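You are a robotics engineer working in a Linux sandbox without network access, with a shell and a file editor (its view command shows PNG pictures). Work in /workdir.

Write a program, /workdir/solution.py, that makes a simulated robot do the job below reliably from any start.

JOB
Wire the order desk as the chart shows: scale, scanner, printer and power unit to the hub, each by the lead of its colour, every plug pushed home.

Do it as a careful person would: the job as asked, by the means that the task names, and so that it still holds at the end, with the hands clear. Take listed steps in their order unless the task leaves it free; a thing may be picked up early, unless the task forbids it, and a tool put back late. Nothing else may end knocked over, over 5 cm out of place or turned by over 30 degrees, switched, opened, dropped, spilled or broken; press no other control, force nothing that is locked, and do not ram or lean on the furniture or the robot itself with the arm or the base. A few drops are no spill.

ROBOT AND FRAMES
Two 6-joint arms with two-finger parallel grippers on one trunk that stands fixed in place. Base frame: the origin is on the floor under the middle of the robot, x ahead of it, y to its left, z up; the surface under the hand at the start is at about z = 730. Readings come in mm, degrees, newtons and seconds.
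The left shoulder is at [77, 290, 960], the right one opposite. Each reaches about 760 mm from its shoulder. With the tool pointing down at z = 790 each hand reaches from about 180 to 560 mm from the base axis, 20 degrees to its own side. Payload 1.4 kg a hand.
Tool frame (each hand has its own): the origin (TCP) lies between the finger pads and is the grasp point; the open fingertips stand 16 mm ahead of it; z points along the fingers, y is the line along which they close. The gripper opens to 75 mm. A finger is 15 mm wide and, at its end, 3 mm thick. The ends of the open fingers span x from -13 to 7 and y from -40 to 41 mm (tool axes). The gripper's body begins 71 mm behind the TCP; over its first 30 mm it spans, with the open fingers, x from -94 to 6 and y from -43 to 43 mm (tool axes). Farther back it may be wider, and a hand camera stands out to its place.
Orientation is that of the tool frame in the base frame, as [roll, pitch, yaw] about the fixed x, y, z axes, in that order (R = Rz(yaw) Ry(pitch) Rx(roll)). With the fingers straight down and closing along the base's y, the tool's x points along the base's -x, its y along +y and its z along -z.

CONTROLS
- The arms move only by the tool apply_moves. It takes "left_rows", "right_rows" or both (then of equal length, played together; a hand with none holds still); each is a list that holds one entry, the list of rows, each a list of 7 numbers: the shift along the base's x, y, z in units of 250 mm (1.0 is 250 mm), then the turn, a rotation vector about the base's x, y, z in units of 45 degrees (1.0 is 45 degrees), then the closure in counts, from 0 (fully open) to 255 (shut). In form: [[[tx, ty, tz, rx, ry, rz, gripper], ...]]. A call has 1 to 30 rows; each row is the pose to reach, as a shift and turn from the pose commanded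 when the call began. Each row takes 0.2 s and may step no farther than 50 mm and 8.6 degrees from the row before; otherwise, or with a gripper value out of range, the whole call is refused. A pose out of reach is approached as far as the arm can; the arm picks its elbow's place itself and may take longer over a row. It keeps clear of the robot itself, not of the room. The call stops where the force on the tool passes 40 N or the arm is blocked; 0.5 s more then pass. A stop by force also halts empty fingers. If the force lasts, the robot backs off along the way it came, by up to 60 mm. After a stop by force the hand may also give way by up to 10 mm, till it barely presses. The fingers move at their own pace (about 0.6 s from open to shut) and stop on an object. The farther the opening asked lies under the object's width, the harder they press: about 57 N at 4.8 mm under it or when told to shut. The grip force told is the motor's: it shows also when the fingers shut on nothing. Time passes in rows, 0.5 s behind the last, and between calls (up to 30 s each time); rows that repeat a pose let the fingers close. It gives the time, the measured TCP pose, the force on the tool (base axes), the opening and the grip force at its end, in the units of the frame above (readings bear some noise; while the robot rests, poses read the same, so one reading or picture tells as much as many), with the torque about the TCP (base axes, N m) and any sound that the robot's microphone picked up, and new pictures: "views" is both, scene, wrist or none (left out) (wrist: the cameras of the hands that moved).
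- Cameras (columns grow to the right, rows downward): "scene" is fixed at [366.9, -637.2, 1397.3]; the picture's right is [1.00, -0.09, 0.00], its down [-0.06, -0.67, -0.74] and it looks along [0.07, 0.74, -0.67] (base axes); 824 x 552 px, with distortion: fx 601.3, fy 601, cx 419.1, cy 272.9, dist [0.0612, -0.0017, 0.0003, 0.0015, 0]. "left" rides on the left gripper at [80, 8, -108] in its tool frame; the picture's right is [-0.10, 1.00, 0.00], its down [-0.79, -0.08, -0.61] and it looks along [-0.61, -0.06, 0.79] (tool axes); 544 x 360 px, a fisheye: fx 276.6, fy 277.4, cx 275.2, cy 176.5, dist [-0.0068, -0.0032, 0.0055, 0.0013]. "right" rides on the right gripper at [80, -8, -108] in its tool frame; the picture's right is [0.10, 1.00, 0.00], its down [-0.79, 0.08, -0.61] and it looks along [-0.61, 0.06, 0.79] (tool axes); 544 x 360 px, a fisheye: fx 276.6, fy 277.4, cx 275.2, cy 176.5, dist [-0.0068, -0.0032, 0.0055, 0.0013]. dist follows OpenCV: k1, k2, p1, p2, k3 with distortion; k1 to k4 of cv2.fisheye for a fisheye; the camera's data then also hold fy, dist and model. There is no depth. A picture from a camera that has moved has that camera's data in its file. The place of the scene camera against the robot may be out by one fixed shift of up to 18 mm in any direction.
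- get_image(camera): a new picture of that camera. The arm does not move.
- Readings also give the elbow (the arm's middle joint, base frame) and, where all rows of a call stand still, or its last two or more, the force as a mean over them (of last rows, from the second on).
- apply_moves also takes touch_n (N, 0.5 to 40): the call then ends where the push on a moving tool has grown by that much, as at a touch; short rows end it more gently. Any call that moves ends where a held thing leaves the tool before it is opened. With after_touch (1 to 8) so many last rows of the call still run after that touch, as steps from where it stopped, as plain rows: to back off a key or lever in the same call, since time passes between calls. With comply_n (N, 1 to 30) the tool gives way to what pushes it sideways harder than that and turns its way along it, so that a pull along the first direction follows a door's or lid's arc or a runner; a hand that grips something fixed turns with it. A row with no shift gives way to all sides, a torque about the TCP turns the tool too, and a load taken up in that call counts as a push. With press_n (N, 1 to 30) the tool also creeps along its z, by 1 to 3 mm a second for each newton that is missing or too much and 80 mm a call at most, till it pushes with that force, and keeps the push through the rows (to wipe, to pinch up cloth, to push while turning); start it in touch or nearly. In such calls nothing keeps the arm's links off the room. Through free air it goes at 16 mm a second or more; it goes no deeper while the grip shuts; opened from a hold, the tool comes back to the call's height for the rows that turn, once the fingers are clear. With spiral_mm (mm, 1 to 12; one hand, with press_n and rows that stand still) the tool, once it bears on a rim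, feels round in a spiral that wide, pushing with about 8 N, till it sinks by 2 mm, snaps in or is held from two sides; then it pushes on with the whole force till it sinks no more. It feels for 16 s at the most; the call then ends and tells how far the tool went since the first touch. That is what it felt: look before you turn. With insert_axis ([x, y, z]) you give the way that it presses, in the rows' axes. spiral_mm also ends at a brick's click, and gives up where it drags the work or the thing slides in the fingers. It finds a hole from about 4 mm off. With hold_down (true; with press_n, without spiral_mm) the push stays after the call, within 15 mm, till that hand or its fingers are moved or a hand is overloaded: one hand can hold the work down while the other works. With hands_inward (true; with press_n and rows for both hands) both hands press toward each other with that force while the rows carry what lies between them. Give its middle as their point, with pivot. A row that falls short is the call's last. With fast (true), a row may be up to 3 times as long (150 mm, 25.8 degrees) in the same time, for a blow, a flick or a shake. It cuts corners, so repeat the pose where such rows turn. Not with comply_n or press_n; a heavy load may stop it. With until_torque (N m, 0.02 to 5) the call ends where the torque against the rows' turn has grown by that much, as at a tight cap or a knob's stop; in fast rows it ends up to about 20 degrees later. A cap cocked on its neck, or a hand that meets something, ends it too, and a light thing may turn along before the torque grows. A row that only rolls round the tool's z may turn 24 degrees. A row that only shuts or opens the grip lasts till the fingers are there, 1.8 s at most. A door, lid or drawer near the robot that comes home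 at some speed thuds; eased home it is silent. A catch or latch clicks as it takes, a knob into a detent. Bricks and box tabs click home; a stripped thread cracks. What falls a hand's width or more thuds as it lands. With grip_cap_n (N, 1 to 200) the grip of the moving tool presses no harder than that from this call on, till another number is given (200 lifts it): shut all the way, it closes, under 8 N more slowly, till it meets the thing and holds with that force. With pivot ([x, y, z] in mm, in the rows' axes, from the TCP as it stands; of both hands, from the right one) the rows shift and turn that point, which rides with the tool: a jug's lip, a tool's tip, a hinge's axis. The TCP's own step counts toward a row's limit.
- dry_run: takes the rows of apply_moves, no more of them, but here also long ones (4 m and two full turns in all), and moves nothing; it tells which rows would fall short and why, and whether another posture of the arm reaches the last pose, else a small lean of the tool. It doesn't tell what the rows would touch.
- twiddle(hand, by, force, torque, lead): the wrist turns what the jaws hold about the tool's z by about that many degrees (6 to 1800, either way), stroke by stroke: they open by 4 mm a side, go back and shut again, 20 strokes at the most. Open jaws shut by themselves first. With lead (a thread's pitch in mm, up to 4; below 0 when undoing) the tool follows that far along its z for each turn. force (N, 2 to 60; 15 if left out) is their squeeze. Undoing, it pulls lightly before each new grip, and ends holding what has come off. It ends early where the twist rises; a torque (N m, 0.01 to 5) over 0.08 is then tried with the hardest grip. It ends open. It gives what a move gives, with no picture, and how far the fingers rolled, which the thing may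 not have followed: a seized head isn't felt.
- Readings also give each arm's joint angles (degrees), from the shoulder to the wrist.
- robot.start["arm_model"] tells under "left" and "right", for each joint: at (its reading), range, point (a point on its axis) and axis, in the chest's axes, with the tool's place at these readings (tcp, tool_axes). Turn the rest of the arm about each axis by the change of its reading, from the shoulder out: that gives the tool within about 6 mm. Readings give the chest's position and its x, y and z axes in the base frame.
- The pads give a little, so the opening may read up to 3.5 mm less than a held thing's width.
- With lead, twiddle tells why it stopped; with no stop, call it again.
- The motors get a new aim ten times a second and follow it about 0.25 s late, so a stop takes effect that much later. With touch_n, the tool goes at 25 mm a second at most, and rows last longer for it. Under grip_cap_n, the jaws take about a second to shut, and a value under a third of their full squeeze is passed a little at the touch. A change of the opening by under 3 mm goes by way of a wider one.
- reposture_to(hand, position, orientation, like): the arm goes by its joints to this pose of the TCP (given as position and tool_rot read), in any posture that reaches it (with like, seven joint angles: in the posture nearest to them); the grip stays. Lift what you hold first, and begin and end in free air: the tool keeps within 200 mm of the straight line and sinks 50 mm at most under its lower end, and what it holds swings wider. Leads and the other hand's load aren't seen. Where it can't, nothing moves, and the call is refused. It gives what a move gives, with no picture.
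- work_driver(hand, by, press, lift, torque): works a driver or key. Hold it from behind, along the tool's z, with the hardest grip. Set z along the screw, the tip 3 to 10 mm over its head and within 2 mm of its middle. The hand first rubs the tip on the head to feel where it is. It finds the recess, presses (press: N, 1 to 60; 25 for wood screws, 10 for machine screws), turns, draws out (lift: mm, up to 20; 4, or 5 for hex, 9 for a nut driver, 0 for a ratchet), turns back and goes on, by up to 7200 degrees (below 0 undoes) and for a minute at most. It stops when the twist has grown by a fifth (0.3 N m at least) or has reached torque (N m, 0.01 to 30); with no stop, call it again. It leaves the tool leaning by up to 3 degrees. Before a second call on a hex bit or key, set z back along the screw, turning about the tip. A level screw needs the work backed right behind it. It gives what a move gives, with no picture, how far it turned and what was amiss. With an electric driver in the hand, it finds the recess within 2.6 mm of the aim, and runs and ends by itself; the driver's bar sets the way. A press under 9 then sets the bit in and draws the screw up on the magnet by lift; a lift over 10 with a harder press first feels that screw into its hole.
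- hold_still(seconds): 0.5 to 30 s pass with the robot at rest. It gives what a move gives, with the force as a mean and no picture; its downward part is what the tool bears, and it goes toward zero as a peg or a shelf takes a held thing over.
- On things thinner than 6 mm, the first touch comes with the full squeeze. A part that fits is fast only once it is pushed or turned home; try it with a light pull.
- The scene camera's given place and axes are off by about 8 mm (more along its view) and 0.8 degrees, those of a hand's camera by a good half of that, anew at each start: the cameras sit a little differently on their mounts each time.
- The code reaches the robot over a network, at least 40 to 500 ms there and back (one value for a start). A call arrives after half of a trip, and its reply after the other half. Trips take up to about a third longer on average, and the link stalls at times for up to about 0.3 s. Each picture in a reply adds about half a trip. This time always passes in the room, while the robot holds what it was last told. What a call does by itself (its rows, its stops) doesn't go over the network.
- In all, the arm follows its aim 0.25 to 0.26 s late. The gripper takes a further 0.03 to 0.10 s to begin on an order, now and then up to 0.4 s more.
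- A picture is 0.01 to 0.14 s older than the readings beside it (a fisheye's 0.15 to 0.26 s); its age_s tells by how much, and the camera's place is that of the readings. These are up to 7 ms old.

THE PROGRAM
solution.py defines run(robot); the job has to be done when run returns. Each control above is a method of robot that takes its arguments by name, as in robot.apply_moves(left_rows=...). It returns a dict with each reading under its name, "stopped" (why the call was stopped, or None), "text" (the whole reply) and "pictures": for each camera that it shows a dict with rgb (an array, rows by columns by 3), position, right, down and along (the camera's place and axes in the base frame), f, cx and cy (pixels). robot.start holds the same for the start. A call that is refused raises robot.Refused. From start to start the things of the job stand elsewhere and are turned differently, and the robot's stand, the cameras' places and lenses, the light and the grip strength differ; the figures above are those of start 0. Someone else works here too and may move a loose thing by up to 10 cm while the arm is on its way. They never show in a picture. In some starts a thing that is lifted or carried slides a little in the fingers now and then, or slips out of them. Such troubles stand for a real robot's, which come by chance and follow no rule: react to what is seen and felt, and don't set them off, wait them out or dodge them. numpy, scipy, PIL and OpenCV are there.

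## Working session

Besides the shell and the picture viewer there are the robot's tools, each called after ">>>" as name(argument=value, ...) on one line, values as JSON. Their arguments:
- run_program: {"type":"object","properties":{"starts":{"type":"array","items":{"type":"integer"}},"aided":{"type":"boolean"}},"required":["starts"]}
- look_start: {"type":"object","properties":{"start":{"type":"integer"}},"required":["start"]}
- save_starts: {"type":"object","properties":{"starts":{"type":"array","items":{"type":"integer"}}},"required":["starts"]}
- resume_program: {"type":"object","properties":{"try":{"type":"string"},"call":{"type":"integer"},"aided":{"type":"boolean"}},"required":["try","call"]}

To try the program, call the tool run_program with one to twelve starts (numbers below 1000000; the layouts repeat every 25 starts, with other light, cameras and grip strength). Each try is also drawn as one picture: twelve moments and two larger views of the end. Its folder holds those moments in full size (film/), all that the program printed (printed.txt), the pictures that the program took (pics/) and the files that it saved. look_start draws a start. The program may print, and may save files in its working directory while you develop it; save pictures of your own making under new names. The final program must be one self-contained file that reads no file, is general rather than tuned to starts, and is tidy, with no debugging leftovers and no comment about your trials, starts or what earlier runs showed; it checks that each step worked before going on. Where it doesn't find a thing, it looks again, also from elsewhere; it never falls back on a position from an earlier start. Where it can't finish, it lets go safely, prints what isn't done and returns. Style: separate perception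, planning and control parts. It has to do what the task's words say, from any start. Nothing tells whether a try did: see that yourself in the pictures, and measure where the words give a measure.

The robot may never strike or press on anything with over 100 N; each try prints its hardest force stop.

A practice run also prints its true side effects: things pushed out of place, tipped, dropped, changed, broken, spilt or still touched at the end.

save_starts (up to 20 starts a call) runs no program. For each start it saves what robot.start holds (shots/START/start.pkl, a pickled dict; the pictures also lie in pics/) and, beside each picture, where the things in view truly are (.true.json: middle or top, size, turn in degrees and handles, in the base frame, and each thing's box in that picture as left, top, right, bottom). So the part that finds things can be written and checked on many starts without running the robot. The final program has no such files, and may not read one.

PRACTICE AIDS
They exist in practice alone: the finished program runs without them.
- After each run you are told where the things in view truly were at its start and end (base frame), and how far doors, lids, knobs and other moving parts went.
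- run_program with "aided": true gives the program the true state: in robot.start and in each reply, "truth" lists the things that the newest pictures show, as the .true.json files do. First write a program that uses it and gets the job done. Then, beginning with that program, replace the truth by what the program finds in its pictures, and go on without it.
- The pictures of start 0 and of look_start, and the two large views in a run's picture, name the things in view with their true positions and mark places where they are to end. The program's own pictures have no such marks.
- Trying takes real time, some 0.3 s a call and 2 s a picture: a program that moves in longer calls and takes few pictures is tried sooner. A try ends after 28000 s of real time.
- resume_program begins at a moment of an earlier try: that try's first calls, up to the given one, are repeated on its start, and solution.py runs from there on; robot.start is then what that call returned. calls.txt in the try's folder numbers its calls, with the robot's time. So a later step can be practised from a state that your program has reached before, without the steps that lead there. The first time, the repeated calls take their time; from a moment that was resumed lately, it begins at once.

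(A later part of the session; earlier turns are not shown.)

```bash
cd /workdir && cat src/h*.py
```

```text
@dataclass(eq=False)
class Plug:
    """A plug as seen: `score` tells how well (0 to 1), `grain` how finely (mm to the pixel)."""
    colour: str
    shape: Shape
    pose: Pose
    score: float = 1.0
    grain: float = 0.0

    @property
    def middle(self):
        return self.pose.out([-self.shape.length / 2, 0, 0])


def lying(shape, middle, yaw):
    """Pose of a plug that lies on the desk with the middle of its body over a point."""
    R = heading(yaw)
    return Pose(R, np.array([middle[0], middle[1], DESK_Z + shape.height / 2 + 0.4]) + R[:, 0] * shape.length / 2)


def draw_boxes(canvas, view, boxes):
    """Fills what convex things (given by their corners) hide of a picture."""
    for corners in boxes:
        inner = np.linspace(0, 1, 5)[:, None, None, None]
        points = view.camera.into((corners[:, None] * inner + corners[None] * (1 - inner)).reshape(-1, 3))
        points = points[points[:, 2] > 0.25 * np.linalg.norm(points, axis=1)]
        if len(points) > 3:
            fill_hull(canvas, view.lens.pixel(points))


def covers(view, desk):
    """For each colour, how much of each pixel its lead covers; and which pixels show the bare desk or leads."""
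    blocked = view.hidden.astype(np.uint8)
    draw_boxes(blocked, view, desk.boxes())
    rays = view.lens.rays @ view.camera.R.T
    ground = view.camera.p + rays * ((DESK_Z - view.camera.p[2]) / np.minimum(rays[..., 2], -1e-3))[..., None]
    local = desk.pose("bank").into(ground)
    clear = (blocked == 0) & (local[..., 0] > -300) & (local[..., 0] < 90) & (np.abs(local[..., 1] - 30) < 480)
    found, coloured = {}, np.zeros_like(clear)
    for colour in ("red", "yellow", "blue"):
        tinted = (cv2.GaussianBlur(tints(view)[colour], (0, 0), 0.8) > 0.17) & clear
        strength = contrast(view, colour)
        full = cv2.dilate(cv2.GaussianBlur(strength, (0, 0), 1.0), np.ones((9, 9)))
        found[colour] = np.clip((strength / np.maximum(full, 0.25) - 0.2) / 0.45, 0, 1) * tinted
        coloured |= tinted
    pale = cv2.GaussianBlur(contrast(view, "white"), (0, 0), 0.6)
    bare = clear & ~ndimage.binary_dilation(coloured, iterations=3) & (pale > 0.5)
    for _ in range(3):
        plain = cv2.GaussianBlur(pale * bare, (0, 0), 12) / (cv2.GaussianBlur(bare.astype(np.float32), (0, 0), 12) + 1e-4)
        strength = pale / np.maximum(plain, 0.5) - 1
        bare &= ~ndimage.binary_dilation(strength > 0.15, iterations=2)
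    full = cv2.dilate(strength * clear, np.ones((9, 9)))
    found["white"] = np.clip((strength / np.maximum(full, 0.4) - 0.2) / 0.4, 0, 1) * (clear & ~coloured)
    for port in filter(desk.knows, desk.seated):
        mask = np.zeros_like(blocked)
        fill_hull(mask, view.pixel(desk.socket(port).out(port.shape.body * [1.1, 1.3, 1.3])))
        found[port.colour][mask > 0] = 0
    return {colour: cover.astype(np.float32) for colour, cover in found.items()}, clear


def from_above(view, image, low, size, grain=1.0, z=DESK_Z + 5.0):
    """A picture laid out on a level: rows run along x, columns along y, from the corner `low`."""
    x, y = np.meshgrid(*(low[k] + grain * np.arange(size[k]) for k in (0, 1)), indexing="ij")
    return sample(image, view.pixel(np.stack([x, y, np.full_like(x, z)], -1)))


def plug_stencil(shape, yaw, ray, half=36):
    """Weights that score a lying plug's look from above along a ray: its parts count for, their surround against."""
    pose = lying(shape, (0, 0), yaw)
    parts = []
    for points in (shape.body, np.vstack([shape.boot, shape.tail]), shape.tail * [-1, 1, 1] - [shape.length, 0, 0]):
        points = pose.out(points)
        flat = points[:, :2] + ray[:2] * ((DESK_Z + 5.0 - points[:, 2]) / ray[2])[:, None]
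        canvas = np.zeros((2 * half + 1,) * 2, np.uint8)
        fill_hull(canvas, flat[:, ::-1] + half)
        parts.append(canvas)
    body, tail, nose = parts
    disc = cv2.getStructuringElement(cv2.MORPH_ELLIPSE, (9, 9))
    surround = cv2.dilate(body, disc) & ~body & ~cv2.dilate(tail, disc[2:7, 2:7]) & 1
    tail = tail & ~body & 1
    return sum(weight * part.astype(np.float32) / max(int(part.sum()), 1)
               for weight, part in ((0.8, body), (0.2, tail), (-0.8, surround), (-0.2, nose)))


def find_plugs(view, cover, colour, shapes):
    """The lying plugs of one colour in a picture. For each place, every shape that may lie there."""
    low = view.camera.p[:2] - 400
    top = from_above(view, cover, low, (800, 800))
    thick = cv2.GaussianBlur(top, (0, 0), 4.0)
    peaks = np.argwhere((thick == cv2.dilate(thick, np.ones((25, 25)))) & (thick > 0.5))
    top = np.pad(top, 48)
    plugs, tried = [], []
    for row, column in peaks[np.argsort(-thick[tuple(peaks.T)])]:
        spot = np.array([low[0] + row, low[1] + column, DESK_Z + 5.0])
        ray = spot - view.camera.p
        grain = ray @ ray / -ray[2] / view.lens.f[0]
        if grain > 2.3 or len(tried) > 7 or any(np.linalg.norm(other - spot) < 10 for other in tried):
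            continue
        tried.append(spot)
        window = top[row:row + 97, column:column + 97]
        for shape in shapes:
            def match(yaw):
                scores = cv2.matchTemplate(window, plug_stencil(shape, yaw, ray), cv2.TM_CCORR)
                return scores.max(), yaw, np.unravel_index(np.argmax(scores), scores.shape)

            _, yaw, _ = max(map(match, range(-180, 180, 15)))
            score, yaw, at = max(map(match, range(yaw - 9, yaw + 10, 3)))
            if score > 0.45:
                pose = lying(shape, spot[:2] + at - 12, yaw)
                pose, share = fit_plug(view, colour, shape, pose, (3, 1.5, 6, 3, 3, 0.3), (3, 2))
                plugs.append(Plug(colour, shape, pose, 0.5 * (score + share), grain))
    return [plug for plug in plugs if plug.score > 0.55]


def refound(view, plug, doubt):
    """A lying plug as a new picture shows it, within about `doubt` mm of where it was; or None."""
    pose, share = fit_plug(view, plug.colour, plug.shape, plug.pose, (2, 1, 2 * doubt, doubt, doubt, 0.3), (2 + 2 * doubt, 3, 2))
    return replace(plug, pose=pose, score=share) if share > 0.65 else None


def filled(view, desk, port):
    """Whether a picture shows a plug in a port's socket; None where it cannot tell."""
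    socket = desk.socket(port)
    eye = socket.into(view.camera.p)
    if not view.located or view.good.get(port.device, 0) < 2 or np.linalg.norm(eye) > 340 or abs(eye[1]) > -0.9 * eye[0]:
        return None
    pixels = view.pixel(socket.out([(x, y, port.shape.height / 2 - 1) for x in range(-14, -3, 2) for y in (-3, 0, 3)]))
    if not view.lens.holds(pixels, 3).all() or sample(ndimage.binary_dilation(view.hidden, iterations=3) * 1.0, pixels[None]).any():
        return None
    share = np.mean(sample(tints(view)[port.colour], pixels[None]) > (-0.25 if port.colour == "white" else 0.15))
    return True if share > 0.6 else False if share < 0.3 else None


def find_seated(view, desk, port):
    """The plug in a port's socket, which may stand out of it, or None."""
    fits = [fit_plug(view, port.colour, port.shape, desk.socket(port) @ Pose(None, [-out, 0, 0]), (0.5, 1, 1, 3, 0.7, 0.7), (3, 2))
            for out in (0, 4, 8)]
    pose, share = max(fits, key=lambda fit: fit[1])
    return Plug(port.colour, port.shape, pose, share) if share > 0.45 else None


class Sighting:
    """What one picture shows of the leads that lie on the desk."""

    def __init__(self, view, desk, colours=tuple(WIRING)):
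        self.view = view
        self.covers, self.clear = covers(view, desk)
        self.plugs = []
        for colour in colours:
            shapes = {port.shape for port in PORTS if port.colour == colour and port not in desk.seated}
            self.plugs += find_plugs(view, self.covers[colour], colour, shapes) if shapes else []


def loose_plugs(sightings, ports):
    """The plugs for these ports, as {port: plug}. Of two like plugs the left one is for the left port."""
    chosen = {}
    for colour in WIRING:
        wanted = [port for port in ports if port.colour == colour]
        seen = [plug for sighting in sightings for plug in sighting.plugs if plug.colour == colour]
        options = [[None] + [plug for plug in seen if plug.shape is port.shape] for port in wanted]
        best, pick = 0.0, ()
        for plugs in itertools.product(*options):
            found = [plug for plug in plugs if plug is not None]
            if len(found) == 2 and np.linalg.norm(found[0].middle - found[1].middle) < 18:
                continue
            merit = sum(plug.score - 0.08 * plug.grain - 0.4 for plug in found)
            if merit > best:
                best, pick = merit, plugs
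        if len(pick) == 2 and wanted[0].shape is wanted[1].shape and None not in pick:
            pick = sorted(pick, key=lambda plug: -plug.middle[1])
        chosen.update({port: plug for port, plug in zip(wanted, pick) if plug is not None})
    return chosen


def lead_at(sightings, points, plug):
    """How much of a lead, other than this plug, lies at each of some points (0 to 1; 0.2 where unseen)."""
    amount = np.full(len(points), 0.2)
    for sighting in sorted(sightings, key=lambda sighting: -np.linalg.norm(sighting.view.camera.p - points[0])):
        view = sighting.view
        pixels = view.pixel(points)[None]
        own = np.zeros(view.hidden.shape, np.uint8)
        draw_plug(own, view, plug.shape, plug.pose)
        own = cv2.dilate(own, np.ones((5, 5), np.uint8))
        cover = sum(cover * (1 - own if colour == plug.colour else 1) for colour, cover in sighting.covers.items())
        seen = sample(sighting.clear.astype(np.float32), pixels)[0] > 0.9
        amount[seen] = np.minimum(sample(cover, pixels)[0], 1)[seen]
    return amount
```

```bash
cd /workdir && cat src/i*.py
```

```text
# ======================================================================================
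# Planning
# ======================================================================================

FINGERS_DOWN = np.diag([-1.0, 1.0, -1.0])
FINGER_ROOM = 12.0
HOVER = 38.0
TRAVEL_Z = DESK_Z + 80.0

# Grips as (tilt, back): those with which a plug can go into a socket, and steeper ones to move it about.
PLUGGING_GRIPS = ((42, 23), (46, 25), (50, 27))
MOVING_GRIPS = ((-10, 6), (5, 9), (20, 14), (35, 19))


@dataclass(frozen=True)
class Station:
    """A place to look from, by how far it lies to the left of the hub's middle and back from its front."""
    side: str
    left: float
    back: float = 150.0
    tilt: float = 18.0
    yaw: float = 0.0

    def may_show(self, port):
        return self.left > -100 if port.colour in ("red", "yellow") else self.left < 100


STATIONS = (Station("left", 110), Station("left", 300), Station("right", -70), Station("right", -260))
OTHER_STATIONS = (Station("left", 200, 175, 10, 20), Station("right", -170, 175, 10, -15), Station("left", 20, 175, 10),
                  Station("right", 30, 175, 10, -10), Station("left", 390, 175, 10), Station("right", -350, 175, 10),
                  Station("left", 260, 130, 25, 20), Station("right", -120, 130, 5, 20), Station("left", 160, 130, 5, -20))


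def facing(point, yaw, tilt):
    """Tool pose with the fingers swung forward from straight down by `tilt`, the camera behind them."""
    return Pose(heading(yaw, tilt) @ FINGERS_DOWN, point)


def meets_stand(tool):
    """Whether the hand's camera would come too near the front edge of the robot's own stand."""
    x, _, z = tool.out([80, 0, -108])
    return x < (198 if z < 878 else 150)


def grip_on(shape, tilt, back):
    """The tool's pose in a plug's frame: `back` behind its shoulder, the fingertips level with its underside."""
    lowest = 6 * np.sin(np.radians(tilt)) + 16 * np.cos(np.radians(tilt))
    return facing([-back, 0, lowest - shape.height / 2 - 0.4], 0, tilt)


def level(plug):
    """The pose that a plug would have lying flat on the desk where it is."""
    return lying(plug.shape, plug.middle, yaw_of(plug.pose.R[:, 0]))


def over(grasp):
    """Where the hand waits and looks before it comes down to a grasp."""
    return grasp.shifted([0, 0, HOVER] - 6 * np.array([grasp.R[1, 1], -grasp.R[0, 1], 0]))


class RaisedLead:
    """The rough course of a lead from a plug in its socket. It is stiff, and only slowly sinks to the desk."""

    def __init__(self, port, socket, far_end):
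        shape, t = port.shape, np.linspace(0, 1, 50)[:, None]
        rigid = shape.length + Shape.BOOT
        start, end = socket.out([-rigid, 0, 0]), far_end.out([-rigid, 0, 0])
        for handle in range(40, 260, 10):
            curve = ((1 - t) ** 2 * ((1 + 2 * t) * start - 3 * t * handle * socket.R[:, 0])
                     + t ** 2 * ((3 - 2 * t) * end - 3 * (1 - t) * handle * far_end.R[:, 0]))
            run = np.r_[0, np.cumsum(np.linalg.norm(np.diff(curve, axis=0), axis=1))]
            if run[-1] >= LEAD_LENGTH[port.colour]:
                break
        curve[:, 2] = DESK_Z + 2.5 + (SOCKET_HEIGHT - 2.5) * np.exp(-(run / 100) ** 2)
        along = np.arange(0, rigid, 4.0)
        near = run < 135
        self.points = np.vstack([socket.out(np.outer(-along, [1, 0, 0])), curve[near]])
        self.run = np.r_[along, rigid + run[near]]
        self.radius = np.interp(self.run, [shape.length, shape.length + 1, rigid], [shape.width / 2, 4.0, 2.3])

    def clash(self, points, doubt=2.0):
        """A cost, up to 12, for how much things with these points would bear on the lead as they come down."""
        points = points[points[:, 2] < DESK_Z + SOCKET_HEIGHT + 10]
        apart = np.linalg.norm(self.points[:, None, :2] - points[None, :, :2], axis=-1) - self.radius[:, None]
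        spread = doubt + 0.07 * np.maximum(self.run - 40, 0)
        hit = 1 / (1 + np.exp(np.minimum(1.7 * (apart - 3) / spread[:, None], 30)))
        depth = np.clip(((self.points[:, 2] + self.radius)[:, None] - points[None, :, 2]) / 25, 0, 1)
        stiffness = np.interp(self.run, [45, 75, 115, 170], [12, 4.5, 2, 1])
        return float((stiffness * (hit * depth).max(1)).max())


def taking(shape, pose, grip):
    """Points of a lying plug and of the open hand round it."""
    axis = [(x, 0, shape.height / 2) for x in np.arange(-shape.length, 1, 4)]
    return pose.out(np.vstack([axis, grip.out(hand_points(shape.width + FINGER_ROOM))]))


def dragged(plug, mate, socket):
    """Where a plug may lie once the other end of its lead has been taken to its socket."""
    pose, length = level(plug), LEAD_LENGTH[plug.colour]
    moved = (socket.p - mate.pose.p) * [1, 1, 0]
    ahead, aside, _ = moved @ pose.R
    push = np.interp(length, [250, 340], [0.25, 0.05])
    swing = -0.28 * aside - 1.6 * push * ahead * np.sign(pose.into(mate.middle)[1])
    middle = plug.middle + push * moved
    span = (socket.p - middle) * [1, 1, 0]
    middle = middle + unit(span) * max(0.0, np.linalg.norm(span) - 0.87 * length)
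    return lying(plug.shape, middle, yaw_of(pose.R[:, 0]) + np.clip(swing, -60, 60))


class Outlook:
    """Looks ahead over all orders of plugging in, for one in which no raised lead covers a loose plug."""

    def __init__(self, desk, plugs):
        self.desk = desk
        self.plugs = {port: plug for port, plug in plugs.items() if desk.knows(port)}
        self.seated = frozenset(filter(desk.knows, desk.seated))
        self.place, self.lead, self.clash, self.rest = map(lru_cache(None), (self.place, self.lead, self.clash, self.rest))

    def place(self, port, mate_moved):
        plug = self.plugs[port]
        return dragged(plug, self.plugs[MATE[port]], self.desk.socket(MATE[port])) if mate_moved else level(plug)

    def lead(self, port, mate_in):
        mate, socket = MATE[port], self.desk.socket(port)
        if mate_in:
            return RaisedLead(port, socket, self.desk.socket(mate))
        if mate in self.plugs:
            return RaisedLead(port, socket, self.place(mate, port in self.plugs))
        return RaisedLead(port, socket, socket @ Pose(None, [-60, 70 if PORTS.index(port) % 2 else -70, -35]))

    def leads(self):
        """The leads that are raised now, by port."""
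        return {port: self.lead(port, MATE[port] in self.seated) for port in self.seated}

    def clash(self, raised, mate_in, port, mate_moved):
        points = taking(port.shape, self.place(port, mate_moved), grip_on(port.shape, *PLUGGING_GRIPS[0]))
        return self.lead(raised, mate_in).clash(points, 7.0 if mate_moved else 4.0)

    def rest(self, done, spared=None):
        """The least cost of the ports that are left after those in `done`, with one plug moved out of the way."""
        raised, costs = self.seated | done, []
        for port in self.plugs.keys() - done:
            cost = 0.0
            if port != spared:
                moved = MATE[port] in done
                cost = (yaw_of(self.place(port, moved).R[:, 0]) / 55) ** 2
                cost += sum(self.clash(other, MATE[other] in raised, port, moved) for other in raised)
            costs.append(cost + self.rest(done | {port}, spared))
        return min(costs, default=0.0)


@dataclass
class Step:
    """One hand takes a plug and plugs it in ("plug"), lays it down at a spot ("move"),
    pulls it out of its socket to lay it down ("unplug"), or pushes it home again ("press")."""
    kind: str
    port: Port
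    plug: Plug
    side: str
    grip: Pose
    cost: float
    spot: Pose = None

    @property
    def key(self):
        return self.kind, self.port, self.side


class Planner:
    def __init__(self, desk, linkages):
        self.desk, self.linkages = desk, linkages

    def room(self, tool, gap):
        return self.desk.clearance(tool.out(hand_points(gap)))

    def strain(self, side, tool):
        """From 0 for a pose that an arm takes with ease to 1 at a joint's end; infinite where it cannot."""
        linkage = self.linkages[side]
        if meets_stand(tool):
            return np.inf
        angles = linkage.solve(tool, linkage.at)
        spare = np.minimum(angles - linkage.range[:, 0], linkage.range[:, 1] - angles).min()
        if (spare < 6 or np.abs(linkage.pose(angles).step_to(tool)).max() > 0.5
                or self.desk.clearance(linkage.wrist_points(angles)) < Linkage.WRIST_RADIUS + 3):
            return np.inf
        return max(0.0, 1 - spare / 35)

    def can_take(self, side, grasp, shape, margin=2.0):
        gap = shape.width + FINGER_ROOM
        return (min(self.room(grasp, gap), self.room(over(grasp), gap) - 3) > margin
                and np.isfinite(self.strain(side, grasp) + self.strain(side, over(grasp))))

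    def route(self, start, goal, gap, carried=0.0):
        """Waypoints to a goal: up, across clear of the devices and of the plugs in them, and down."""
        points = np.vstack([hand_points(gap), goal.into(goal.p + [carried, 0, -11])])
        for back in range(0, 160, 10):
            ends = [Pose(pose.R, [min(pose.p[0], max(start.p[0], goal.p[0]) - back), pose.p[1], max(pose.p[2], TRAVEL_Z)])
                    for pose in (start, goal)]
            if all(self.desk.clearance(pose.out(points)) > 16 for pose in [ends[0]] + between(*ends, 15, 10)):
                break
        rise = Pose(start.R, [start.p[0] - min(start.p[0] - ends[0].p[0], 25), *ends[0].p[1:]])
        return [rise, *ends, goal]

    def room_at(self, port, grip):
        """How near the hand comes to a device while the plug goes in."""
        socket = self.desk.socket(port)
        return min(self.room(socket @ Pose(None, [-back, 0, 0]) @ grip, port.shape.width + 4) for back in (0, port.shape.tip + 8))

    def grips_for(self, port):
        """Grips with which a plug can go home, each with a cost for how near the hand comes to a device."""
        grips = [(grip_on(port.shape, tilt, back), 0.05 * (tilt - 42)) for tilt, back in PLUGGING_GRIPS]
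        grips = [(grip, cost + max(0.0, 4 - self.room_at(port, grip))) for grip, cost in grips]
        least = min(cost for _, cost in grips)
        return [(grip, cost - least) for grip, cost in grips if cost < least + 1.5]

    def is_cramped(self, port):
        return not any(self.room_at(port, grip) > 1.5 and np.isfinite(self.side_cost(side, port, grip))
                       for grip, _ in self.grips_for(port) for side in self.linkages)

    def before(self, port, grip):
        """Where the hand waits and looks before it goes to a socket."""
        socket, gap = self.desk.socket(port), port.shape.width + FINGER_ROOM
        poses = [socket @ Pose(None, [-40 - port.shape.tip, aside, 22]) @ grip for aside in (0, 12, -12, 24, -24)]
        return max(poses, key=lambda pose: min(self.room(pose, gap), 10))

    def side_cost(self, side, port, grip):
        """A cost for working at a socket with this hand."""
        socket = self.desk.socket(port)
        across = (self.desk.pose("bank").p[1] / 2 - socket.p[1]) * (1 if side == "left" else -1)
        return max(0.0, across) / 60 + 2 * self.strain(side, socket @ grip)

    def clutter(self, sightings, plug, grip):
        """A cost for the leads that lie where the fingertips come down, or across the plug."""
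        half = plug.shape.width / 2
        foot = grip.out([6, 0, 16])[0]
        beside = [(foot + x, sign * (half + y), 2.5 - plug.shape.height / 2) for sign in (-1, 1)
                  for x in np.arange(-7, 11, 2.0) for y in np.arange(1, FINGER_ROOM / 2 + 5, 1.5)]
        across = [(x, y, plug.shape.height / 2 + 2) for x in np.arange(-30, 4, 2.0) for y in (-3, 0, 3)]
        amount = lead_at(sightings, level(plug).out(beside + across), plug)
        return 20 * amount[:len(beside)].mean() + 12 * amount[len(beside):].mean()

    def spot_for(self, sightings, plugs, step):
        """A free place in front of a port where its plug can be laid down in line with it, or None."""
        port, shape = step.port, step.port.shape
        socket, next_grip = self.desk.socket(port), self.grips_for(port)[0][0]
        others = {other: plug for other, plug in plugs.items() if other != port}
        outlook = Outlook(self.desk, others)
        leads = [(1.0, lead) for other, lead in outlook.leads().items() if other != port]
        leads += [(0.3, outlook.lead(other, False)) for other in outlook.plugs]
        patch = [(x, y, -3) for x in range(-45, 16, 3) for y in range(-18, 19, 3)]
        spots = []
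        for back, aside in itertools.product((50, 70, 90, 110, 130), range(-80, 81, 20)):
            spot = lying(shape, socket.out([-back, aside, 0]), yaw_of(socket.R[:, 0]))
            points = taking(shape, spot, next_grip)
            cost = (15 * lead_at(sightings, spot.out(patch), step.plug).mean() + abs(aside) / 100 + abs(back - 80) / 100
                    + sum(weight * lead.clash(points, 5.0) for weight, lead in leads)
                    + sum(5 * np.exp(-(spot.into(plug.middle)[1] / 28) ** 2 - (spot.into(plug.middle)[0] / 90) ** 2)
                          for plug in others.values()))
            spots.append((cost, spot))
        for _, spot in sorted(spots, key=lambda entry: entry[0]):
            if self.can_take(step.side, spot @ step.grip, shape) \
                    and any(self.can_take(side, spot @ next_grip, shape) for side in self.linkages):
                return spot
        return None

    def socket_steps(self, kind, port, cost):
        plug = Plug(port.colour, port.shape, self.desk.socket(port))
        grip = min(self.grips_for(port), key=lambda entry: entry[1])[0]
        return [Step(kind, port, plug, side, grip, cost + self.side_cost(side, port, grip)) for side in self.linkages]

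    def plug_steps(self, sightings, outlook, port):
        """The ways to deal with one loose plug."""
        plug, leads = outlook.plugs[port], outlook.leads()
        pose = level(plug)
        cost = (yaw_of(pose.R[:, 0]) / 55) ** 2 + 4 * max(0.0, 0.8 - plug.score) - 0.5 * (MATE[port] in outlook.seated)
        ways = [("plug", grip, extra + outlook.rest(frozenset([port]))) for grip, extra in self.grips_for(port)]
        ways += [("move", grip_on(plug.shape, tilt, back), 4 + abs(tilt - 30) / 40 + outlook.rest(frozenset(), port))
                 for tilt, back in MOVING_GRIPS]
        steps = []
        for kind, grip, extra in ways:
            points = taking(plug.shape, pose, grip)
            clash = sum(lead.clash(points) for lead in leads.values())
            if clash > 8:
                continue
            extra += cost + clash + self.clutter(sightings, plug, grip)
            for side in self.linkages:
                if self.can_take(side, pose @ grip, plug.shape):
                    strain = 2 * self.strain(side, pose @ grip) + (self.side_cost(side, port, grip) if kind == "plug" else 0)
                    steps.append(Step(kind, port, plug, side, grip, extra + strain))
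        for other in leads:
            clash = outlook.clash(other, MATE[other] in outlook.seated, port, False)
            if clash > 1:
                steps += self.socket_steps("unplug", other, 9 - 0.3 * clash + outlook.rest(frozenset(), port))
        return steps

    def next_step(self, sightings, plugs, failures):
        """The most promising step for the loose plugs, or None."""
        outlook = Outlook(self.desk, plugs)
        steps = [step for port in outlook.plugs for step in self.plug_steps(sightings, outlook, port)]
        for step in steps:
            step.cost += sum(count * (2.5 if key == step.key else 1.0 * (key[:2] == step.key[:2])) for key, count in failures.items())
        for step in sorted((step for step in steps if np.isfinite(step.cost)), key=lambda step: step.cost):
            if step.kind != "plug":
                step.spot = self.spot_for(sightings, plugs, step)
            if step.kind == "plug" or step.spot is not None:
                note_options(steps)
                return step
        return None


class Search:
    """Where across a socket's mouth the way in may be, after the places that were tried in vain."""

    def __init__(self):
        line = np.arange(-6, 6.01, 0.2)
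        self.places = np.stack(np.meshgrid(line, line, indexing="ij"), -1)
        distance = np.linalg.norm(self.places / [0.9, 1.1], axis=-1)
        self.belief = np.exp(-0.5 * distance ** 2) + 0.03 * np.exp(-0.5 * (distance / 2.2) ** 2)

    def _catch(self, place):
        return 0.85 / (1 + (np.linalg.norm(self.places - place, axis=-1) / 1.1) ** 6)

    def best(self):
        return self.places[np.unravel_index(np.argmax(cv2.GaussianBlur(self.belief, (0, 0), 3.5)), self.belief.shape)]

    def promise(self, place):
        """The chance at a place, against that at the best one."""
        return (self.belief * self._catch(place)).sum() / (self.belief * self._catch(self.best())).sum()

    def rule_out(self, place):
        self.belief *= 1 - self._catch(place)
```

```bash
cd /workdir && cat src/k*.py
```

```text
# ======================================================================================
# Control: one arm
# ======================================================================================

def counts_for(gap):
    return float(np.clip(255.0 * (1 - gap / 75.0), 0, 255))


class Setback(Exception):
    """A step did not work out; the job goes on with a fresh look."""


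class Hand:
    """One arm with its gripper and camera. Its methods take and give true poses, not read ones."""

    def __init__(self, robot, side, sounds):
        self.robot, self.side, self.sounds = robot, side, sounds
        self.sign = 1 if side == "left" else -1
        self.linkage = Linkage(robot.start, side)
        picture = robot.start["pictures"][side]
        self.lens = Lens(picture)
        self._take_readings(robot.start)
        self.aim = self.goal = self.read
        self.free_moves = 0
        self.counts = 0.0
        self.error = np.zeros(6)
        self.fixed_at = None
        self.nominal_mount = self.mount = self.read.inv @ read_camera(picture)
        self.mount_steps = []
        self.load = self.taken = None

    def _call(self, control, **arguments):
        reply = getattr(self.robot, control)(**arguments)
        for line in reply.get("text", "").splitlines():
            if line.startswith("heard:"):
                self.sounds.update(snap=line.count("snap"), pop=line.count("pop"))
        return reply

    def _take_readings(self, reply):
        self.read = read_tool(reply, self.side)
        self.angles = self.linkage.solve(self.read, np.array(reply[self.side + "_joint angles"])[Linkage.JOINTS])
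        self.gap = reply[self.side + "_finger_gap"]

    @property
    def tool(self):
        return self.read.nudged(self.error)

    @property
    def target(self):
        """Where the tool was last told to be."""
        return self.goal.nudged(self.error)

    @property
    def holds(self):
        return self.load is not None and -3.0 < self.gap - self.load.shape.width < 1.5

    def as_read(self, pose):
        return pose.nudged(-self.error)

    def _rows(self, aims):
        rows = [[*map(float, step[3:] / 250), *map(float, step[:3] / 45), self.counts] for step in map(self.aim.step_to, aims)]
        return {self.side + "_rows": [rows]}

    def _play(self, aims):
        """Sends aims as rows, with rows between those that lie far apart. Returns why the arm stopped."""
        aims = [pose for start, end in zip([self.aim] + aims, aims) for pose in between(start, end, 48, 8.3)]
        for first in range(0, len(aims), 30):
            part = aims[first:first + 30]
            reply = self._call("apply_moves", **self._rows(part))
            self._take_readings(reply)
            self.aim = part[-1]
            if reply["stopped"]:
                self.aim, self.goal, self.free_moves = self.read, self.read, 0
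            if reply["stopped"] or "leant on" in reply["text"]:
                return "the arm touches something" if "leant on" in reply["text"] else reply["stopped"]
        return None

    def follow(self, poses, forces=None, point=None):
        """Goes through poses, one a row, leading each joint by its dead band and by what the forces need."""
        angles, aims = self.angles, []
        lead = np.zeros(6)
        for index, pose in enumerate(poses):
            self.goal = self.as_read(pose)
            before, angles = angles, self.linkage.solve(self.goal, angles)
            lead = np.clip(lead + (angles - before) * 6, -1, 1)
            aim = angles + lead * Linkage.DEAD_BAND
            if forces is not None:
                aim = aim + self.linkage.wind_up(angles, forces[index], self.linkage.pose(angles).out(point))
            aims.append(self.goal @ self.linkage.pose(angles).inv @ self.linkage.pose(aim))
        return self._play(aims)

    def move(self, *waypoints, pace=40.0, rest=0, free=True):
        """Goes along straight lines; `pace` is in mm a row. A free move also teaches where the aim truly is."""
        poses = [self.target]
        for waypoint in waypoints:
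            if waypoint is waypoints[-1] or np.abs(poses[-1].step_to(waypoint)).max() > 1:
                poses += between(poses[-1], waypoint, pace, 7.0)
        stopped = self.follow(poses[1:] + poses[-1:] * rest)
        miss = self.goal.step_to(self.read)
        if free and not stopped and np.linalg.norm(miss[3:]) < 10:
            self.free_moves += 1
            self.aim = self.aim.nudged(miss * max(0.8 / self.free_moves, 0.2))
        return stopped

    def shift(self, by, **options):
        return self.move(self.target.shifted(by), **options)

    def grip(self, gap):
        self.counts = counts_for(gap)
        self._play([self.aim])

    def picture(self):
        view = View(self.lens, self._call("get_image", camera=self.side)["pictures"][self.side], self.tool, self.gap)
        if self.gap > 45:
            mount = fit_mount(view, self.nominal_mount) if len(self.mount_steps) < 7 else None
            if mount is not None:
                self.mount_steps.append(self.nominal_mount.step_to(mount))
                self.mount = self.nominal_mount.nudged(np.median(self.mount_steps, axis=0))
        view.camera = self.tool @ self.mount
        hidden = hidden_by_hand(self.lens, self.mount, self.gap).astype(np.uint8)
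        if self.load is not None:
            draw_plug(hidden, view, self.load.shape, self.tool @ self.load.pose)
        view.hidden = view.covered = hidden > 0
        return view

    def look(self, desk):
        """A picture, placed by the fronts in it; that also renews the arm's error."""
        view = self.picture()
        near = self.fixed_at is not None and np.abs(self.fixed_at.step_to(self.read) / [1, 1, 1, 8, 8, 8]).max() < 12
        doubt = (0.7, 2.0) if near else (2.5, 3.0)
        desk.locate(view, doubt)
        desk.discover(view, doubt)
        if view.located:
            self.error = self.read.step_to(view.camera @ self.mount.inv)
            self.fixed_at = self.read
        note_look(self, view, desk)
        return view
```

```bash
cd /workdir && cat src/l*.py
```

```text
# ======================================================================================
# Control: a plug at its socket
# ======================================================================================

class Insertion:
    """Works the plug in a hand along a socket's axis. The arm is soft, so forces are set by leading its joints."""

    FLEX = 0.26
    TRY_FORCE, HOME_FORCE = 5.0, 14.0

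    def __init__(self, hand, socket):
        self.hand, self.socket = hand, socket
        self.force = 0.0
        self.face = -0.2
        self.search = Search()
        self.sounds_before = hand.sounds.copy()

    def heard(self, sound):
        return self.hand.sounds[sound] > self.sounds_before[sound]

    @property
    def tip(self):
        """The plug's tip in the socket's frame, allowing for how the arm bends under its push."""
        load = self.hand.load
        return (self.socket.inv @ self.hand.tool @ load.pose).out([load.shape.tip - self.FLEX * self.force, 0, 0])

    def tool_for(self, depth, across=(0.0, 0.0)):
        load = self.hand.load
        return self.socket @ Pose(None, [depth - load.shape.tip, *across]) @ load.pose.inv

    def _run(self, poses, forces):
        """Each force is in the socket's axes, or a number for one along the way in."""
        forces = np.array([(force, 0, 0) if np.isscalar(force) else force for force in forces], float)
        point = self.hand.load.pose.out([self.hand.load.shape.tip, 0, 0])
        stopped = self.hand.follow(poses, forces @ self.socket.R.T, point)
        self.force = 0.0 if stopped else forces[-1, 0]
        if not self.heard("snap"):
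            if not self.hand.holds:
                raise Setback("the plug has left the fingers")
            if stopped and "blocked" not in stopped:
                raise Setback(stopped)

    def push(self, *forces):
        tip = self.tip
        self._run([self.tool_for(tip[0] + 1, tip[1:] * (abs(self.force) < 1))] * len(forces), forces)

    def relax(self):
        if self.force:
            self.push(*(self.force * share for share in (0.6, 0.3, 0.1, 0.0)))

    def touch(self, across):
        """Backs off the face, if it is on it, and comes in lightly."""
        depths = self.face + np.array([-4.8, -5.8, -5.8, -4.3, -2.8, -1.3, 0.2, 1.7])
        easing = [0.5 * self.force, 0.0] if self.force else []
        self._run([self.hand.target] * len(easing) + [self.tool_for(depth, across) for depth in depths],
                  easing + [0.0] * len(depths))
        if self.tip[0] < -6:
            raise Setback("something is in the hand's way")

    def find_way(self, touches):
        """Touches till the tip goes in, and then drives it home. Tells whether it has snapped in."""
        correction = -0.6 * self.tip[1:]
        for _ in range(touches):
            wanted = self.search.best()
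            self.touch(wanted + correction)
            touched = self.tip
            correction = np.clip(correction + 0.5 * (wanted - touched[1:]), -6, 6)
            note("  touch", wanted, touched, "promise %.2f" % self.search.promise(touched[1:]))
            if self.search.promise(touched[1:]) < 0.15 and touched[0] < self.face - 0.5:
                continue
            self.push(2.0, 3.5, self.TRY_FORCE, self.TRY_FORCE)
            tried = self.tip
            note("   try", tried)
            if tried[0] > self.face + 1.2 or tried[0] > touched[0] + 2.0 or self.heard("snap"):
                if self.drive_home():
                    note("ENTERED", self.hand.side, self.hand.load.shape.name, touched)
                    return True
                self.face = min(max(self.face, tried[0] - 0.5), 2.5)
                self.hand.move(self.tool_for(-10, touched[1:]), pace=3, free=False)
            self.search.rule_out(touched[1:])
        self.relax()
        return False

    def drive_home(self):
        """Pushes, rocking a little, for as long as the plug goes deeper. Tells whether it has snapped in."""
        self.push(7.0, 9.0, 10.5, 12.0, 13.0, self.HOME_FORCE)
        note("   home", self.tip, self.heard("snap"))
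        for force in self.HOME_FORCE + np.array([0.0, 1.5, 3.0]):
            depth = self.tip[0]
            if self.heard("snap") or depth < self.face + 0.7:
                break
            self.push(8.0, 12.0, (force, 1.5, 0), (force, 0, 1.5), (force, -1.5, 0), (force, 0, -1.5), force + 1.5, force + 1.5)
            note("   rock", self.tip, self.heard("snap"))
            if self.tip[0] < min(depth + 0.5, self.hand.load.shape.tip - 4):
                break
        if self.heard("snap"):
            self.push(*np.linspace(max(self.force, 6.0), self.HOME_FORCE, 4))
            note("   again", self.tip)
        self.relax()
        note("   relaxed", self.tip)
        return self.heard("snap")

    def pull_out(self):
        """Pulls harder and harder till the plug comes. Tells whether it has."""
        for force in (6.0, 10.0, 14.0, 17.0):
            self.push(*np.linspace(self.force, -force, 4))
            note("   pull", force, self.tip, self.heard("pop"))
            if self.heard("pop") or self.tip[0] < self.hand.load.shape.tip - 7:
                self.force = 0.0
                self.hand.move(self.tool_for(-20), pace=3, free=False)
                return self.tip[0] < -8
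        self.relax()
        return False


# ======================================================================================
# Control: handling plugs
# ======================================================================================

class Worker:
    """Carries out the planner's steps with two hands."""

    RETREAT = np.array([-22.0, 0.0, 34.0])

    def __init__(self, robot, desk):
        self.desk = desk
        self.sounds = Counter()
        self.hands = {side: Hand(robot, side, self.sounds) for side in ("left", "right")}
        self.planner = Planner(desk, {side: hand.linkage for side, hand in self.hands.items()})
        self.slips = Counter()

    def park(self, hand, y):
        goal = facing([310, hand.sign * y, DESK_Z + 140], 0, 15)
        return hand.move(*self.planner.route(hand.target, goal, hand.gap))

    def travel(self, hand, goal, pace=40.0):
        """Goes to a pose over the desk, after the other hand has made way."""
        other = self.hands["right" if hand.side == "left" else "left"]
        aside = np.clip(other.sign * goal.p[1] + 350, 120, 500)
        stopped = other.sign * other.target.p[1] < aside - 50 and self.park(other, aside)
        carried = 40.0 if hand.load is not None else 0.0
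        stopped = stopped or hand.move(*self.planner.route(hand.target, goal, hand.gap, carried), pace=pace, rest=1)
        if stopped:
            raise Setback(stopped)

    def look_from(self, station):
        hand = self.hands[station.side]
        point = self.desk.pose("bank").out([-station.back, station.left, 140])
        hand.counts = counts_for(75)
        self.travel(hand, facing([max(point[0], 290), *point[1:]], station.yaw, station.tilt))
        return hand.look(self.desk)

    def sight(self, hand, plug):
        """A loose plug again, from above it."""
        view = hand.look(self.desk)
        near = [other for other in Sighting(view, self.desk, [plug.colour]).plugs
                if np.linalg.norm(other.middle - plug.middle) < 30]
        note("  sight", [(other.shape.name, round(float(other.score), 2), other.middle - plug.middle) for other in near])
        best = max(near, key=lambda other: other.score + 0.08 * (other.shape is plug.shape), default=None)
        best = best or refound(view, plug, 3.0)
        if best is None or best.shape is not plug.shape:
            raise Setback("the plug is not where it was seen")
        return best

    def close_on(self, hand, plug, grip):
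        """Shuts the fingers, which square the plug between them, and finds its place there."""
        hand.grip(0)
        hand.load = replace(plug, pose=hand.tool.inv @ plug.pose)
        if not hand.holds:
            raise Setback("the fingers do not hold the plug")
        view = hand.look(self.desk)
        tool = view.camera @ hand.mount.inv
        placed = tool.inv @ plug.pose
        squared = Pose(grip.R.T @ turn([0, turn_vector(grip.R @ placed.R)[1], 0]), placed.p * [1, 0, 1])
        pose, share = fit_plug(view, plug.colour, plug.shape, tool @ squared, (0.5, 1, 1, 1.2, 0.8, 0.7), (5, 3, 2), held=True)
        hand.load.pose = hand.taken = tool.inv @ pose
        note_taken(hand, grip, squared, share)

    def fetch(self, hand, step):
        """Takes a plug from the desk and lifts it."""
        plug = step.plug
        hand.counts = counts_for(plug.shape.width + FINGER_ROOM)
        self.travel(hand, over(level(plug) @ step.grip))
        for _ in range(3):
            plug = self.sight(hand, plug)
            grasp = level(plug) @ step.grip
            if not self.planner.can_take(hand.side, grasp, plug.shape, margin=0.0):
                raise Setback("the plug is out of reach")
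            off = hand.tool.step_to(over(grasp))
            if np.linalg.norm(off[:3]) < 9 and np.linalg.norm(off[3:]) < 16:
                break
            hand.move(over(grasp), pace=15, rest=1)
        stopped = hand.move(grasp.shifted([0, 0, 16]), pace=12) or hand.move(grasp.shifted([0, 0, 7]), pace=5)
        if not stopped:
            closer = refound(hand.look(self.desk), plug, 1.5)
            note("  closer", closer and (round(closer.score, 2), level(plug).into(level(closer).p)))
            plug = closer or plug
            grasp = level(plug) @ step.grip
            hand.move(grasp.shifted([0, 0, -0.6]), pace=2, free=False)
            if 1.4 < hand.tool.p[2] - grasp.p[2] < 6:
                hand.shift(np.clip(grasp.p - hand.tool.p, -2.5, 2.5), pace=1.5, free=False)
        note("  down", level(plug).into(hand.tool.p) - step.grip.p, "pitch %.1f" % pitch_of(plug.pose.R[:, 0]))
        if hand.tool.p[2] > grasp.p[2] + 6:
            hand.move(over(grasp), pace=12)
            raise Setback("the fingers do not get down to the plug")
        self.close_on(hand, replace(plug, pose=level(plug)), step.grip)
        hand.shift([0, 0, 20], pace=8)

    def take_hold(self, hand, step):
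        """Grips a plug that is in its socket."""
        hand.counts = counts_for(step.port.shape.width + FINGER_ROOM)
        self.travel(hand, (step.plug.pose @ step.grip).shifted(self.RETREAT))
        plug = find_seated(hand.look(self.desk), self.desk, step.port)
        if plug is None:
            raise Setback("the plug is not seen in its socket")
        grasp = plug.pose @ step.grip
        hand.move(grasp.shifted(0.4 * self.RETREAT), pace=8)
        hand.move(grasp, pace=4, rest=1)
        if np.linalg.norm(hand.tool.p - grasp.p) > 6:
            hand.shift(self.RETREAT, pace=12)
            raise Setback("the fingers do not get to the plug")
        self.close_on(hand, plug, step.grip)

    def check_load(self, hand, port):
        """Looks whether the plug still sits in the fingers as it was taken, and renews its place there."""
        if not hand.holds:
            raise Setback("the plug has left the fingers")
        view = hand.look(self.desk)
        tool, load = view.camera @ hand.mount.inv, hand.load
        taken = tool @ hand.taken
        pose, share = fit_plug(view, load.colour, load.shape, taken, (0.5, 3, 0.7, 0.3, 0.4, 0.6), (3, 2), held=True)
        slid, slid_share = fit_plug(view, load.colour, load.shape, taken, (0.5, 1, 0.7, 4, 0.5, 4), (10, 6, 3, 2), held=True)
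        rear = np.array([-load.shape.length, 0, 0])
        moved = np.linalg.norm(taken.into(pose.out(rear)) - rear)
        note_load(hand, taken, pose, share, slid, slid_share, moved)
        if slid_share > share + 0.15 or share < 0.45 or moved > 1.3:
            self.slips[port] += 1
            if slid_share > share:
                pose, load.pose = slid, tool.inv @ slid
            if self.slips[port] <= 2 or max(share, slid_share) < 0.35:
                raise Setback("the plug has slid in the fingers")
        load.pose = tool.inv @ pose
        return view

    def let_go(self, hand):
        hand.grip(min(max(hand.gap, hand.load.shape.width) + FINGER_ROOM, 75))
        hand.load = hand.taken = None
        on_desk = hand.tool.p[2] < DESK_Z + 30
        hand.move(over(hand.target) if on_desk else hand.target.shifted(self.RETREAT), pace=12, rest=1)

    def lay_down(self, hand, spot):
        tool = spot @ hand.load.pose.inv
        self.travel(hand, tool.shifted([0, 0, 20]), pace=25)
        hand.look(self.desk)
        hand.move(tool.shifted([0, 0, 7]), pace=6)
        hand.move(tool.shifted([0, 0, 1]), pace=2, free=False)
        self.let_go(hand)

    def face_socket(self, hand, port):
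        """Brings the plug before its socket, and makes sure of the socket's place."""
        body = FRONTS[port.device].body
        for _ in range(3):
            goal = self.planner.before(port, hand.load.pose.inv)
            self.travel(hand, goal, pace=25)
            self.desk.loosen(body, 1.5, 0.7)
            view = self.check_load(hand, port)
            if view.located and body != "bank" and view.good.get(port.device, 0) < 4:
                self.desk.forget(body)
            if not view.located or not self.desk.knows(port):
                break
            if np.linalg.norm(self.planner.before(port, hand.load.pose.inv).p - goal.p) < 30:
                return
        raise Setback("the socket is not seen")

    def plug_in(self, hand, step):
        port = step.port
        off = (step.grip @ hand.load.pose).p
        if (abs(off[0]) > 4.5 or off[2] < -2.5) and self.slips[port] < 2:
            self.slips[port] += 1
            raise Setback("the plug sits badly in the fingers")
        self.face_socket(hand, port)
        insertion = Insertion(hand, self.desk.socket(port))
        try:
            for _ in range(3):
                hand.move(insertion.tool_for(-10), pace=10, rest=1)
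                self.check_load(hand, port)
                insertion.socket = self.desk.socket(port)
                note("  before", insertion.tip, "room %.1f" % self.planner.room(insertion.tool_for(port.shape.tip), hand.gap))
                if insertion.find_way(5):
                    self.desk.seated.add(port)
                    self.let_go(hand)
                    note_seat(self, hand, port)
                    return
                self.desk.loosen(FRONTS[port.device].body, 1.0, 0.5)
            raise Setback("the plug does not go in")
        except Setback:
            hand.move(insertion.tool_for(min(insertion.tip[0], 0) - 25), pace=5, free=False)
            raise

    def carry_out(self, step):
        hand = self.hands[step.side]
        if step.kind in ("plug", "move"):
            self.fetch(hand, step)
        else:
            self.take_hold(hand, step)
        if step.kind == "plug":
            self.plug_in(hand, step)
        elif step.kind == "press":
            Insertion(hand, self.desk.socket(step.port)).drive_home()
            self.let_go(hand)
        else:
            if step.kind == "unplug":
                if not Insertion(hand, self.desk.socket(step.port)).pull_out():
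                    raise Setback("the plug does not come out")
                self.desk.seated.discard(step.port)
            self.lay_down(hand, step.spot)

    def shove_scale(self):
        """Slides the scale a finger's width to the left, with the shut fingers on its front."""
        hand, left, way = self.hands["left"], 108.0, heading(23)[:, 0]

        def tool(depth):
            return self.desk.pose("scale") @ facing([0, left, 52] + depth * way, 0, 62) @ Pose(None, [0, 0, -16])

        hand.counts = counts_for(0)
        self.travel(hand, tool(-27))
        hand.look(self.desk)
        hand.move(tool(-9), pace=5, rest=1)
        poses = [tool(depth) for depth in (-4, -4, -4, -2, 0, 2, 4, 6, 8, 10)]
        forces = np.outer([4, 8, 11, 13, 14, 15, 15, 15, 15, 15], self.desk.pose("scale").R @ way)
        if not hand.follow(poses, forces, [0, 0, 16]):
            hand.follow(poses[-1:] * 4, np.outer([0.6, 0.3, 0.1, 0], forces[-1]), [0, 0, 16])
        hand.move(tool(-32), pace=8)
        self.desk.forget("scale")


# ======================================================================================
# Control: the job
# ======================================================================================

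class Job:
    """Looks, plans one step, carries it out, and looks again."""

    MOST_STEPS = 45
    MOST_SHOVES = 2

    def __init__(self, robot):
        self.desk = Desk()
        self.worker = Worker(robot, self.desk)
        self.planner = self.worker.planner
        self.sightings = {}
        self.failures = Counter()
        self.contrary = Counter()
        self.suspects = []
        self.shoves = 0

    @property
    def open_ports(self):
        return [port for port in PORTS if port not in self.desk.seated]

    @property
    def plugs(self):
        return loose_plugs(self.sightings.values(), self.open_ports)

    @property
    def all_latched(self):
        """Whether the snaps and pops that were heard account for every plug in a socket."""
        return self.worker.sounds["snap"] - self.worker.sounds["pop"] >= len(self.desk.seated)

    def find_bank(self):
        for y, tilt, z in ((150, 0, 880), (120, 22, 870), (220, 30, 850), (120, 35, 830)):
            for hand in self.worker.hands.values():
                hand.move(facing([290 + tilt, hand.sign * y, z], 0, tilt), rest=1)
                hand.look(self.desk)
            if "bank" in self.desk.names:
                return True
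        return False

    def inspect(self, view):
        """Brings what is known of the sockets into line with the pictures, once two of them agree."""
        for port in filter(self.desk.knows, PORTS):
            seen = filled(view, self.desk, port)
            if seen is not None:
                self.contrary[port] = 0 if seen == (port in self.desk.seated) else self.contrary[port] + 1
                note_contrary(self, port, seen)
            if self.contrary[port] >= 2:
                self.contrary[port] = 0
                self.desk.seated ^= {port}
                self.suspects.insert(0, port)
                self.sightings.clear()

    def next_station(self):
        """A station that is due for a look: one near the work that is left, or one that may show what is missing."""
        plugs, bank = self.plugs, self.desk.pose("bank")
        missing = [port for port in PORTS if not self.desk.knows(port) or self.contrary[port]
                   or (port not in self.desk.seated and port not in plugs)]
        work = [bank.into(self.desk.socket(port).p)[1] for port in filter(self.desk.knows, self.open_ports or PORTS)]
        for station in STATIONS + OTHER_STATIONS:
            near = station in STATIONS and any(abs(left - station.left) < 130 for left in work)
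            if station not in self.sightings and (near or any(map(station.may_show, missing))):
                return station
        return None

    def survey(self):
        for _ in range(2 * len(STATIONS + OTHER_STATIONS)):
            station = self.next_station()
            if station is None:
                break
            view = self.worker.look_from(station)
            self.inspect(view)
            self.sightings[station] = Sighting(view, self.desk)

    def disturb(self, *points):
        """Forgets what was seen near the places where something has been moved."""
        sides = self.desk.pose("bank").into(np.array(points))[:, 1]
        self.sightings = {station: sighting for station, sighting in self.sightings.items()
                          if not sides.min() - 260 < station.left < sides.max() + 260}

    def next_step(self):
        self.suspects = [port for port in self.suspects if port in self.desk.seated and not self.all_latched]
        for port in filter(self.desk.knows, self.suspects):
            self.suspects.remove(port)
            return min(self.planner.socket_steps("press", port, 0.0), key=lambda step: step.cost)
        return self.planner.next_step(list(self.sightings.values()), self.plugs, self.failures)

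    def recover(self, hand, step):
        """After a setback: lays down what the hand has lifted, and lets go."""
        if hand.holds and hand.tool.p[2] > DESK_Z + 30 and step.port not in self.desk.seated:
            spot = step.spot
            if spot is None and self.desk.knows(step.port):
                spot = self.planner.spot_for(list(self.sightings.values()), self.plugs, replace(step, grip=hand.load.pose.inv))
            self.worker.lay_down(hand, spot or level(step.plug))
        elif hand.load is not None:
            self.worker.let_go(hand)

    def attempt(self, step):
        hand, pops = self.worker.hands[step.side], self.worker.sounds["pop"]
        note_step(self, step)
        try:
            self.worker.carry_out(step)
        except Setback as setback:
            print(f"Setback with {step.port}: {setback}.")
            note("SETBACK", setback)
            self.recover(hand, step)
        finally:
            self.failures[step.key] += step.kind != "plug" or step.port not in self.desk.seated
            self.disturb(step.plug.middle, hand.tool.p)
            if self.worker.sounds["pop"] > pops:
                self.suspects = sorted(filter(self.desk.knows, self.desk.seated), key=lambda port: (
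                    np.linalg.norm(self.desk.socket(port).p - step.plug.middle) - 100 * (port == MATE[step.port])))

    def advance(self):
        """One round of looking and acting. Tells whether there was something to do."""
        checkpoint(self)
        self.survey()
        note_plugs(self)
        if SCALE_PORT in self.open_ports and self.desk.knows(SCALE_PORT) and self.shoves < self.MOST_SHOVES \
                and self.planner.is_cramped(SCALE_PORT):
            note("STEP shove")
            self.shoves += 1
            self.disturb(self.desk.socket(SCALE_PORT).p)
            self.worker.shove_scale()
            return True
        step = self.next_step()
        if step is not None:
            self.attempt(step)
        return step is not None

    def clear_hands(self):
        for hand in self.worker.hands.values():
            if hand.load is not None:
                self.worker.let_go(hand)
            self.worker.park(hand, max(hand.sign * hand.target.p[1], 200))

    def run(self):
        if not self.find_bank():
            return
        idle = 0
        for _ in range(self.MOST_STEPS):
            try:
                idle = 0 if self.advance() else idle + 1
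            except Setback as setback:
                print(f"Setback: {setback}.")
                note("SETBACK outside", setback)
                self.clear_hands()
            if idle and (idle > 2 or not self.open_ports):
                break
            if idle:
                self.sightings.clear()
        note_all_seats(self)
        self.clear_hands()


def run(robot):
    robot = Spy(robot)
    job = Job(robot)
    job = resumed(job, robot)
    try:
        job.run()
    except robot.Refused as refusal:
        print(f"The robot refused a move: {refusal}")
        job.clear_hands()
    for port in job.open_ports:
        print(f"Not done: {port}.")
    if not job.all_latched:
        print("Not sure: one plug may not be fully home.")
    elif not job.open_ports:
        print("All eight plugs are home.")
```

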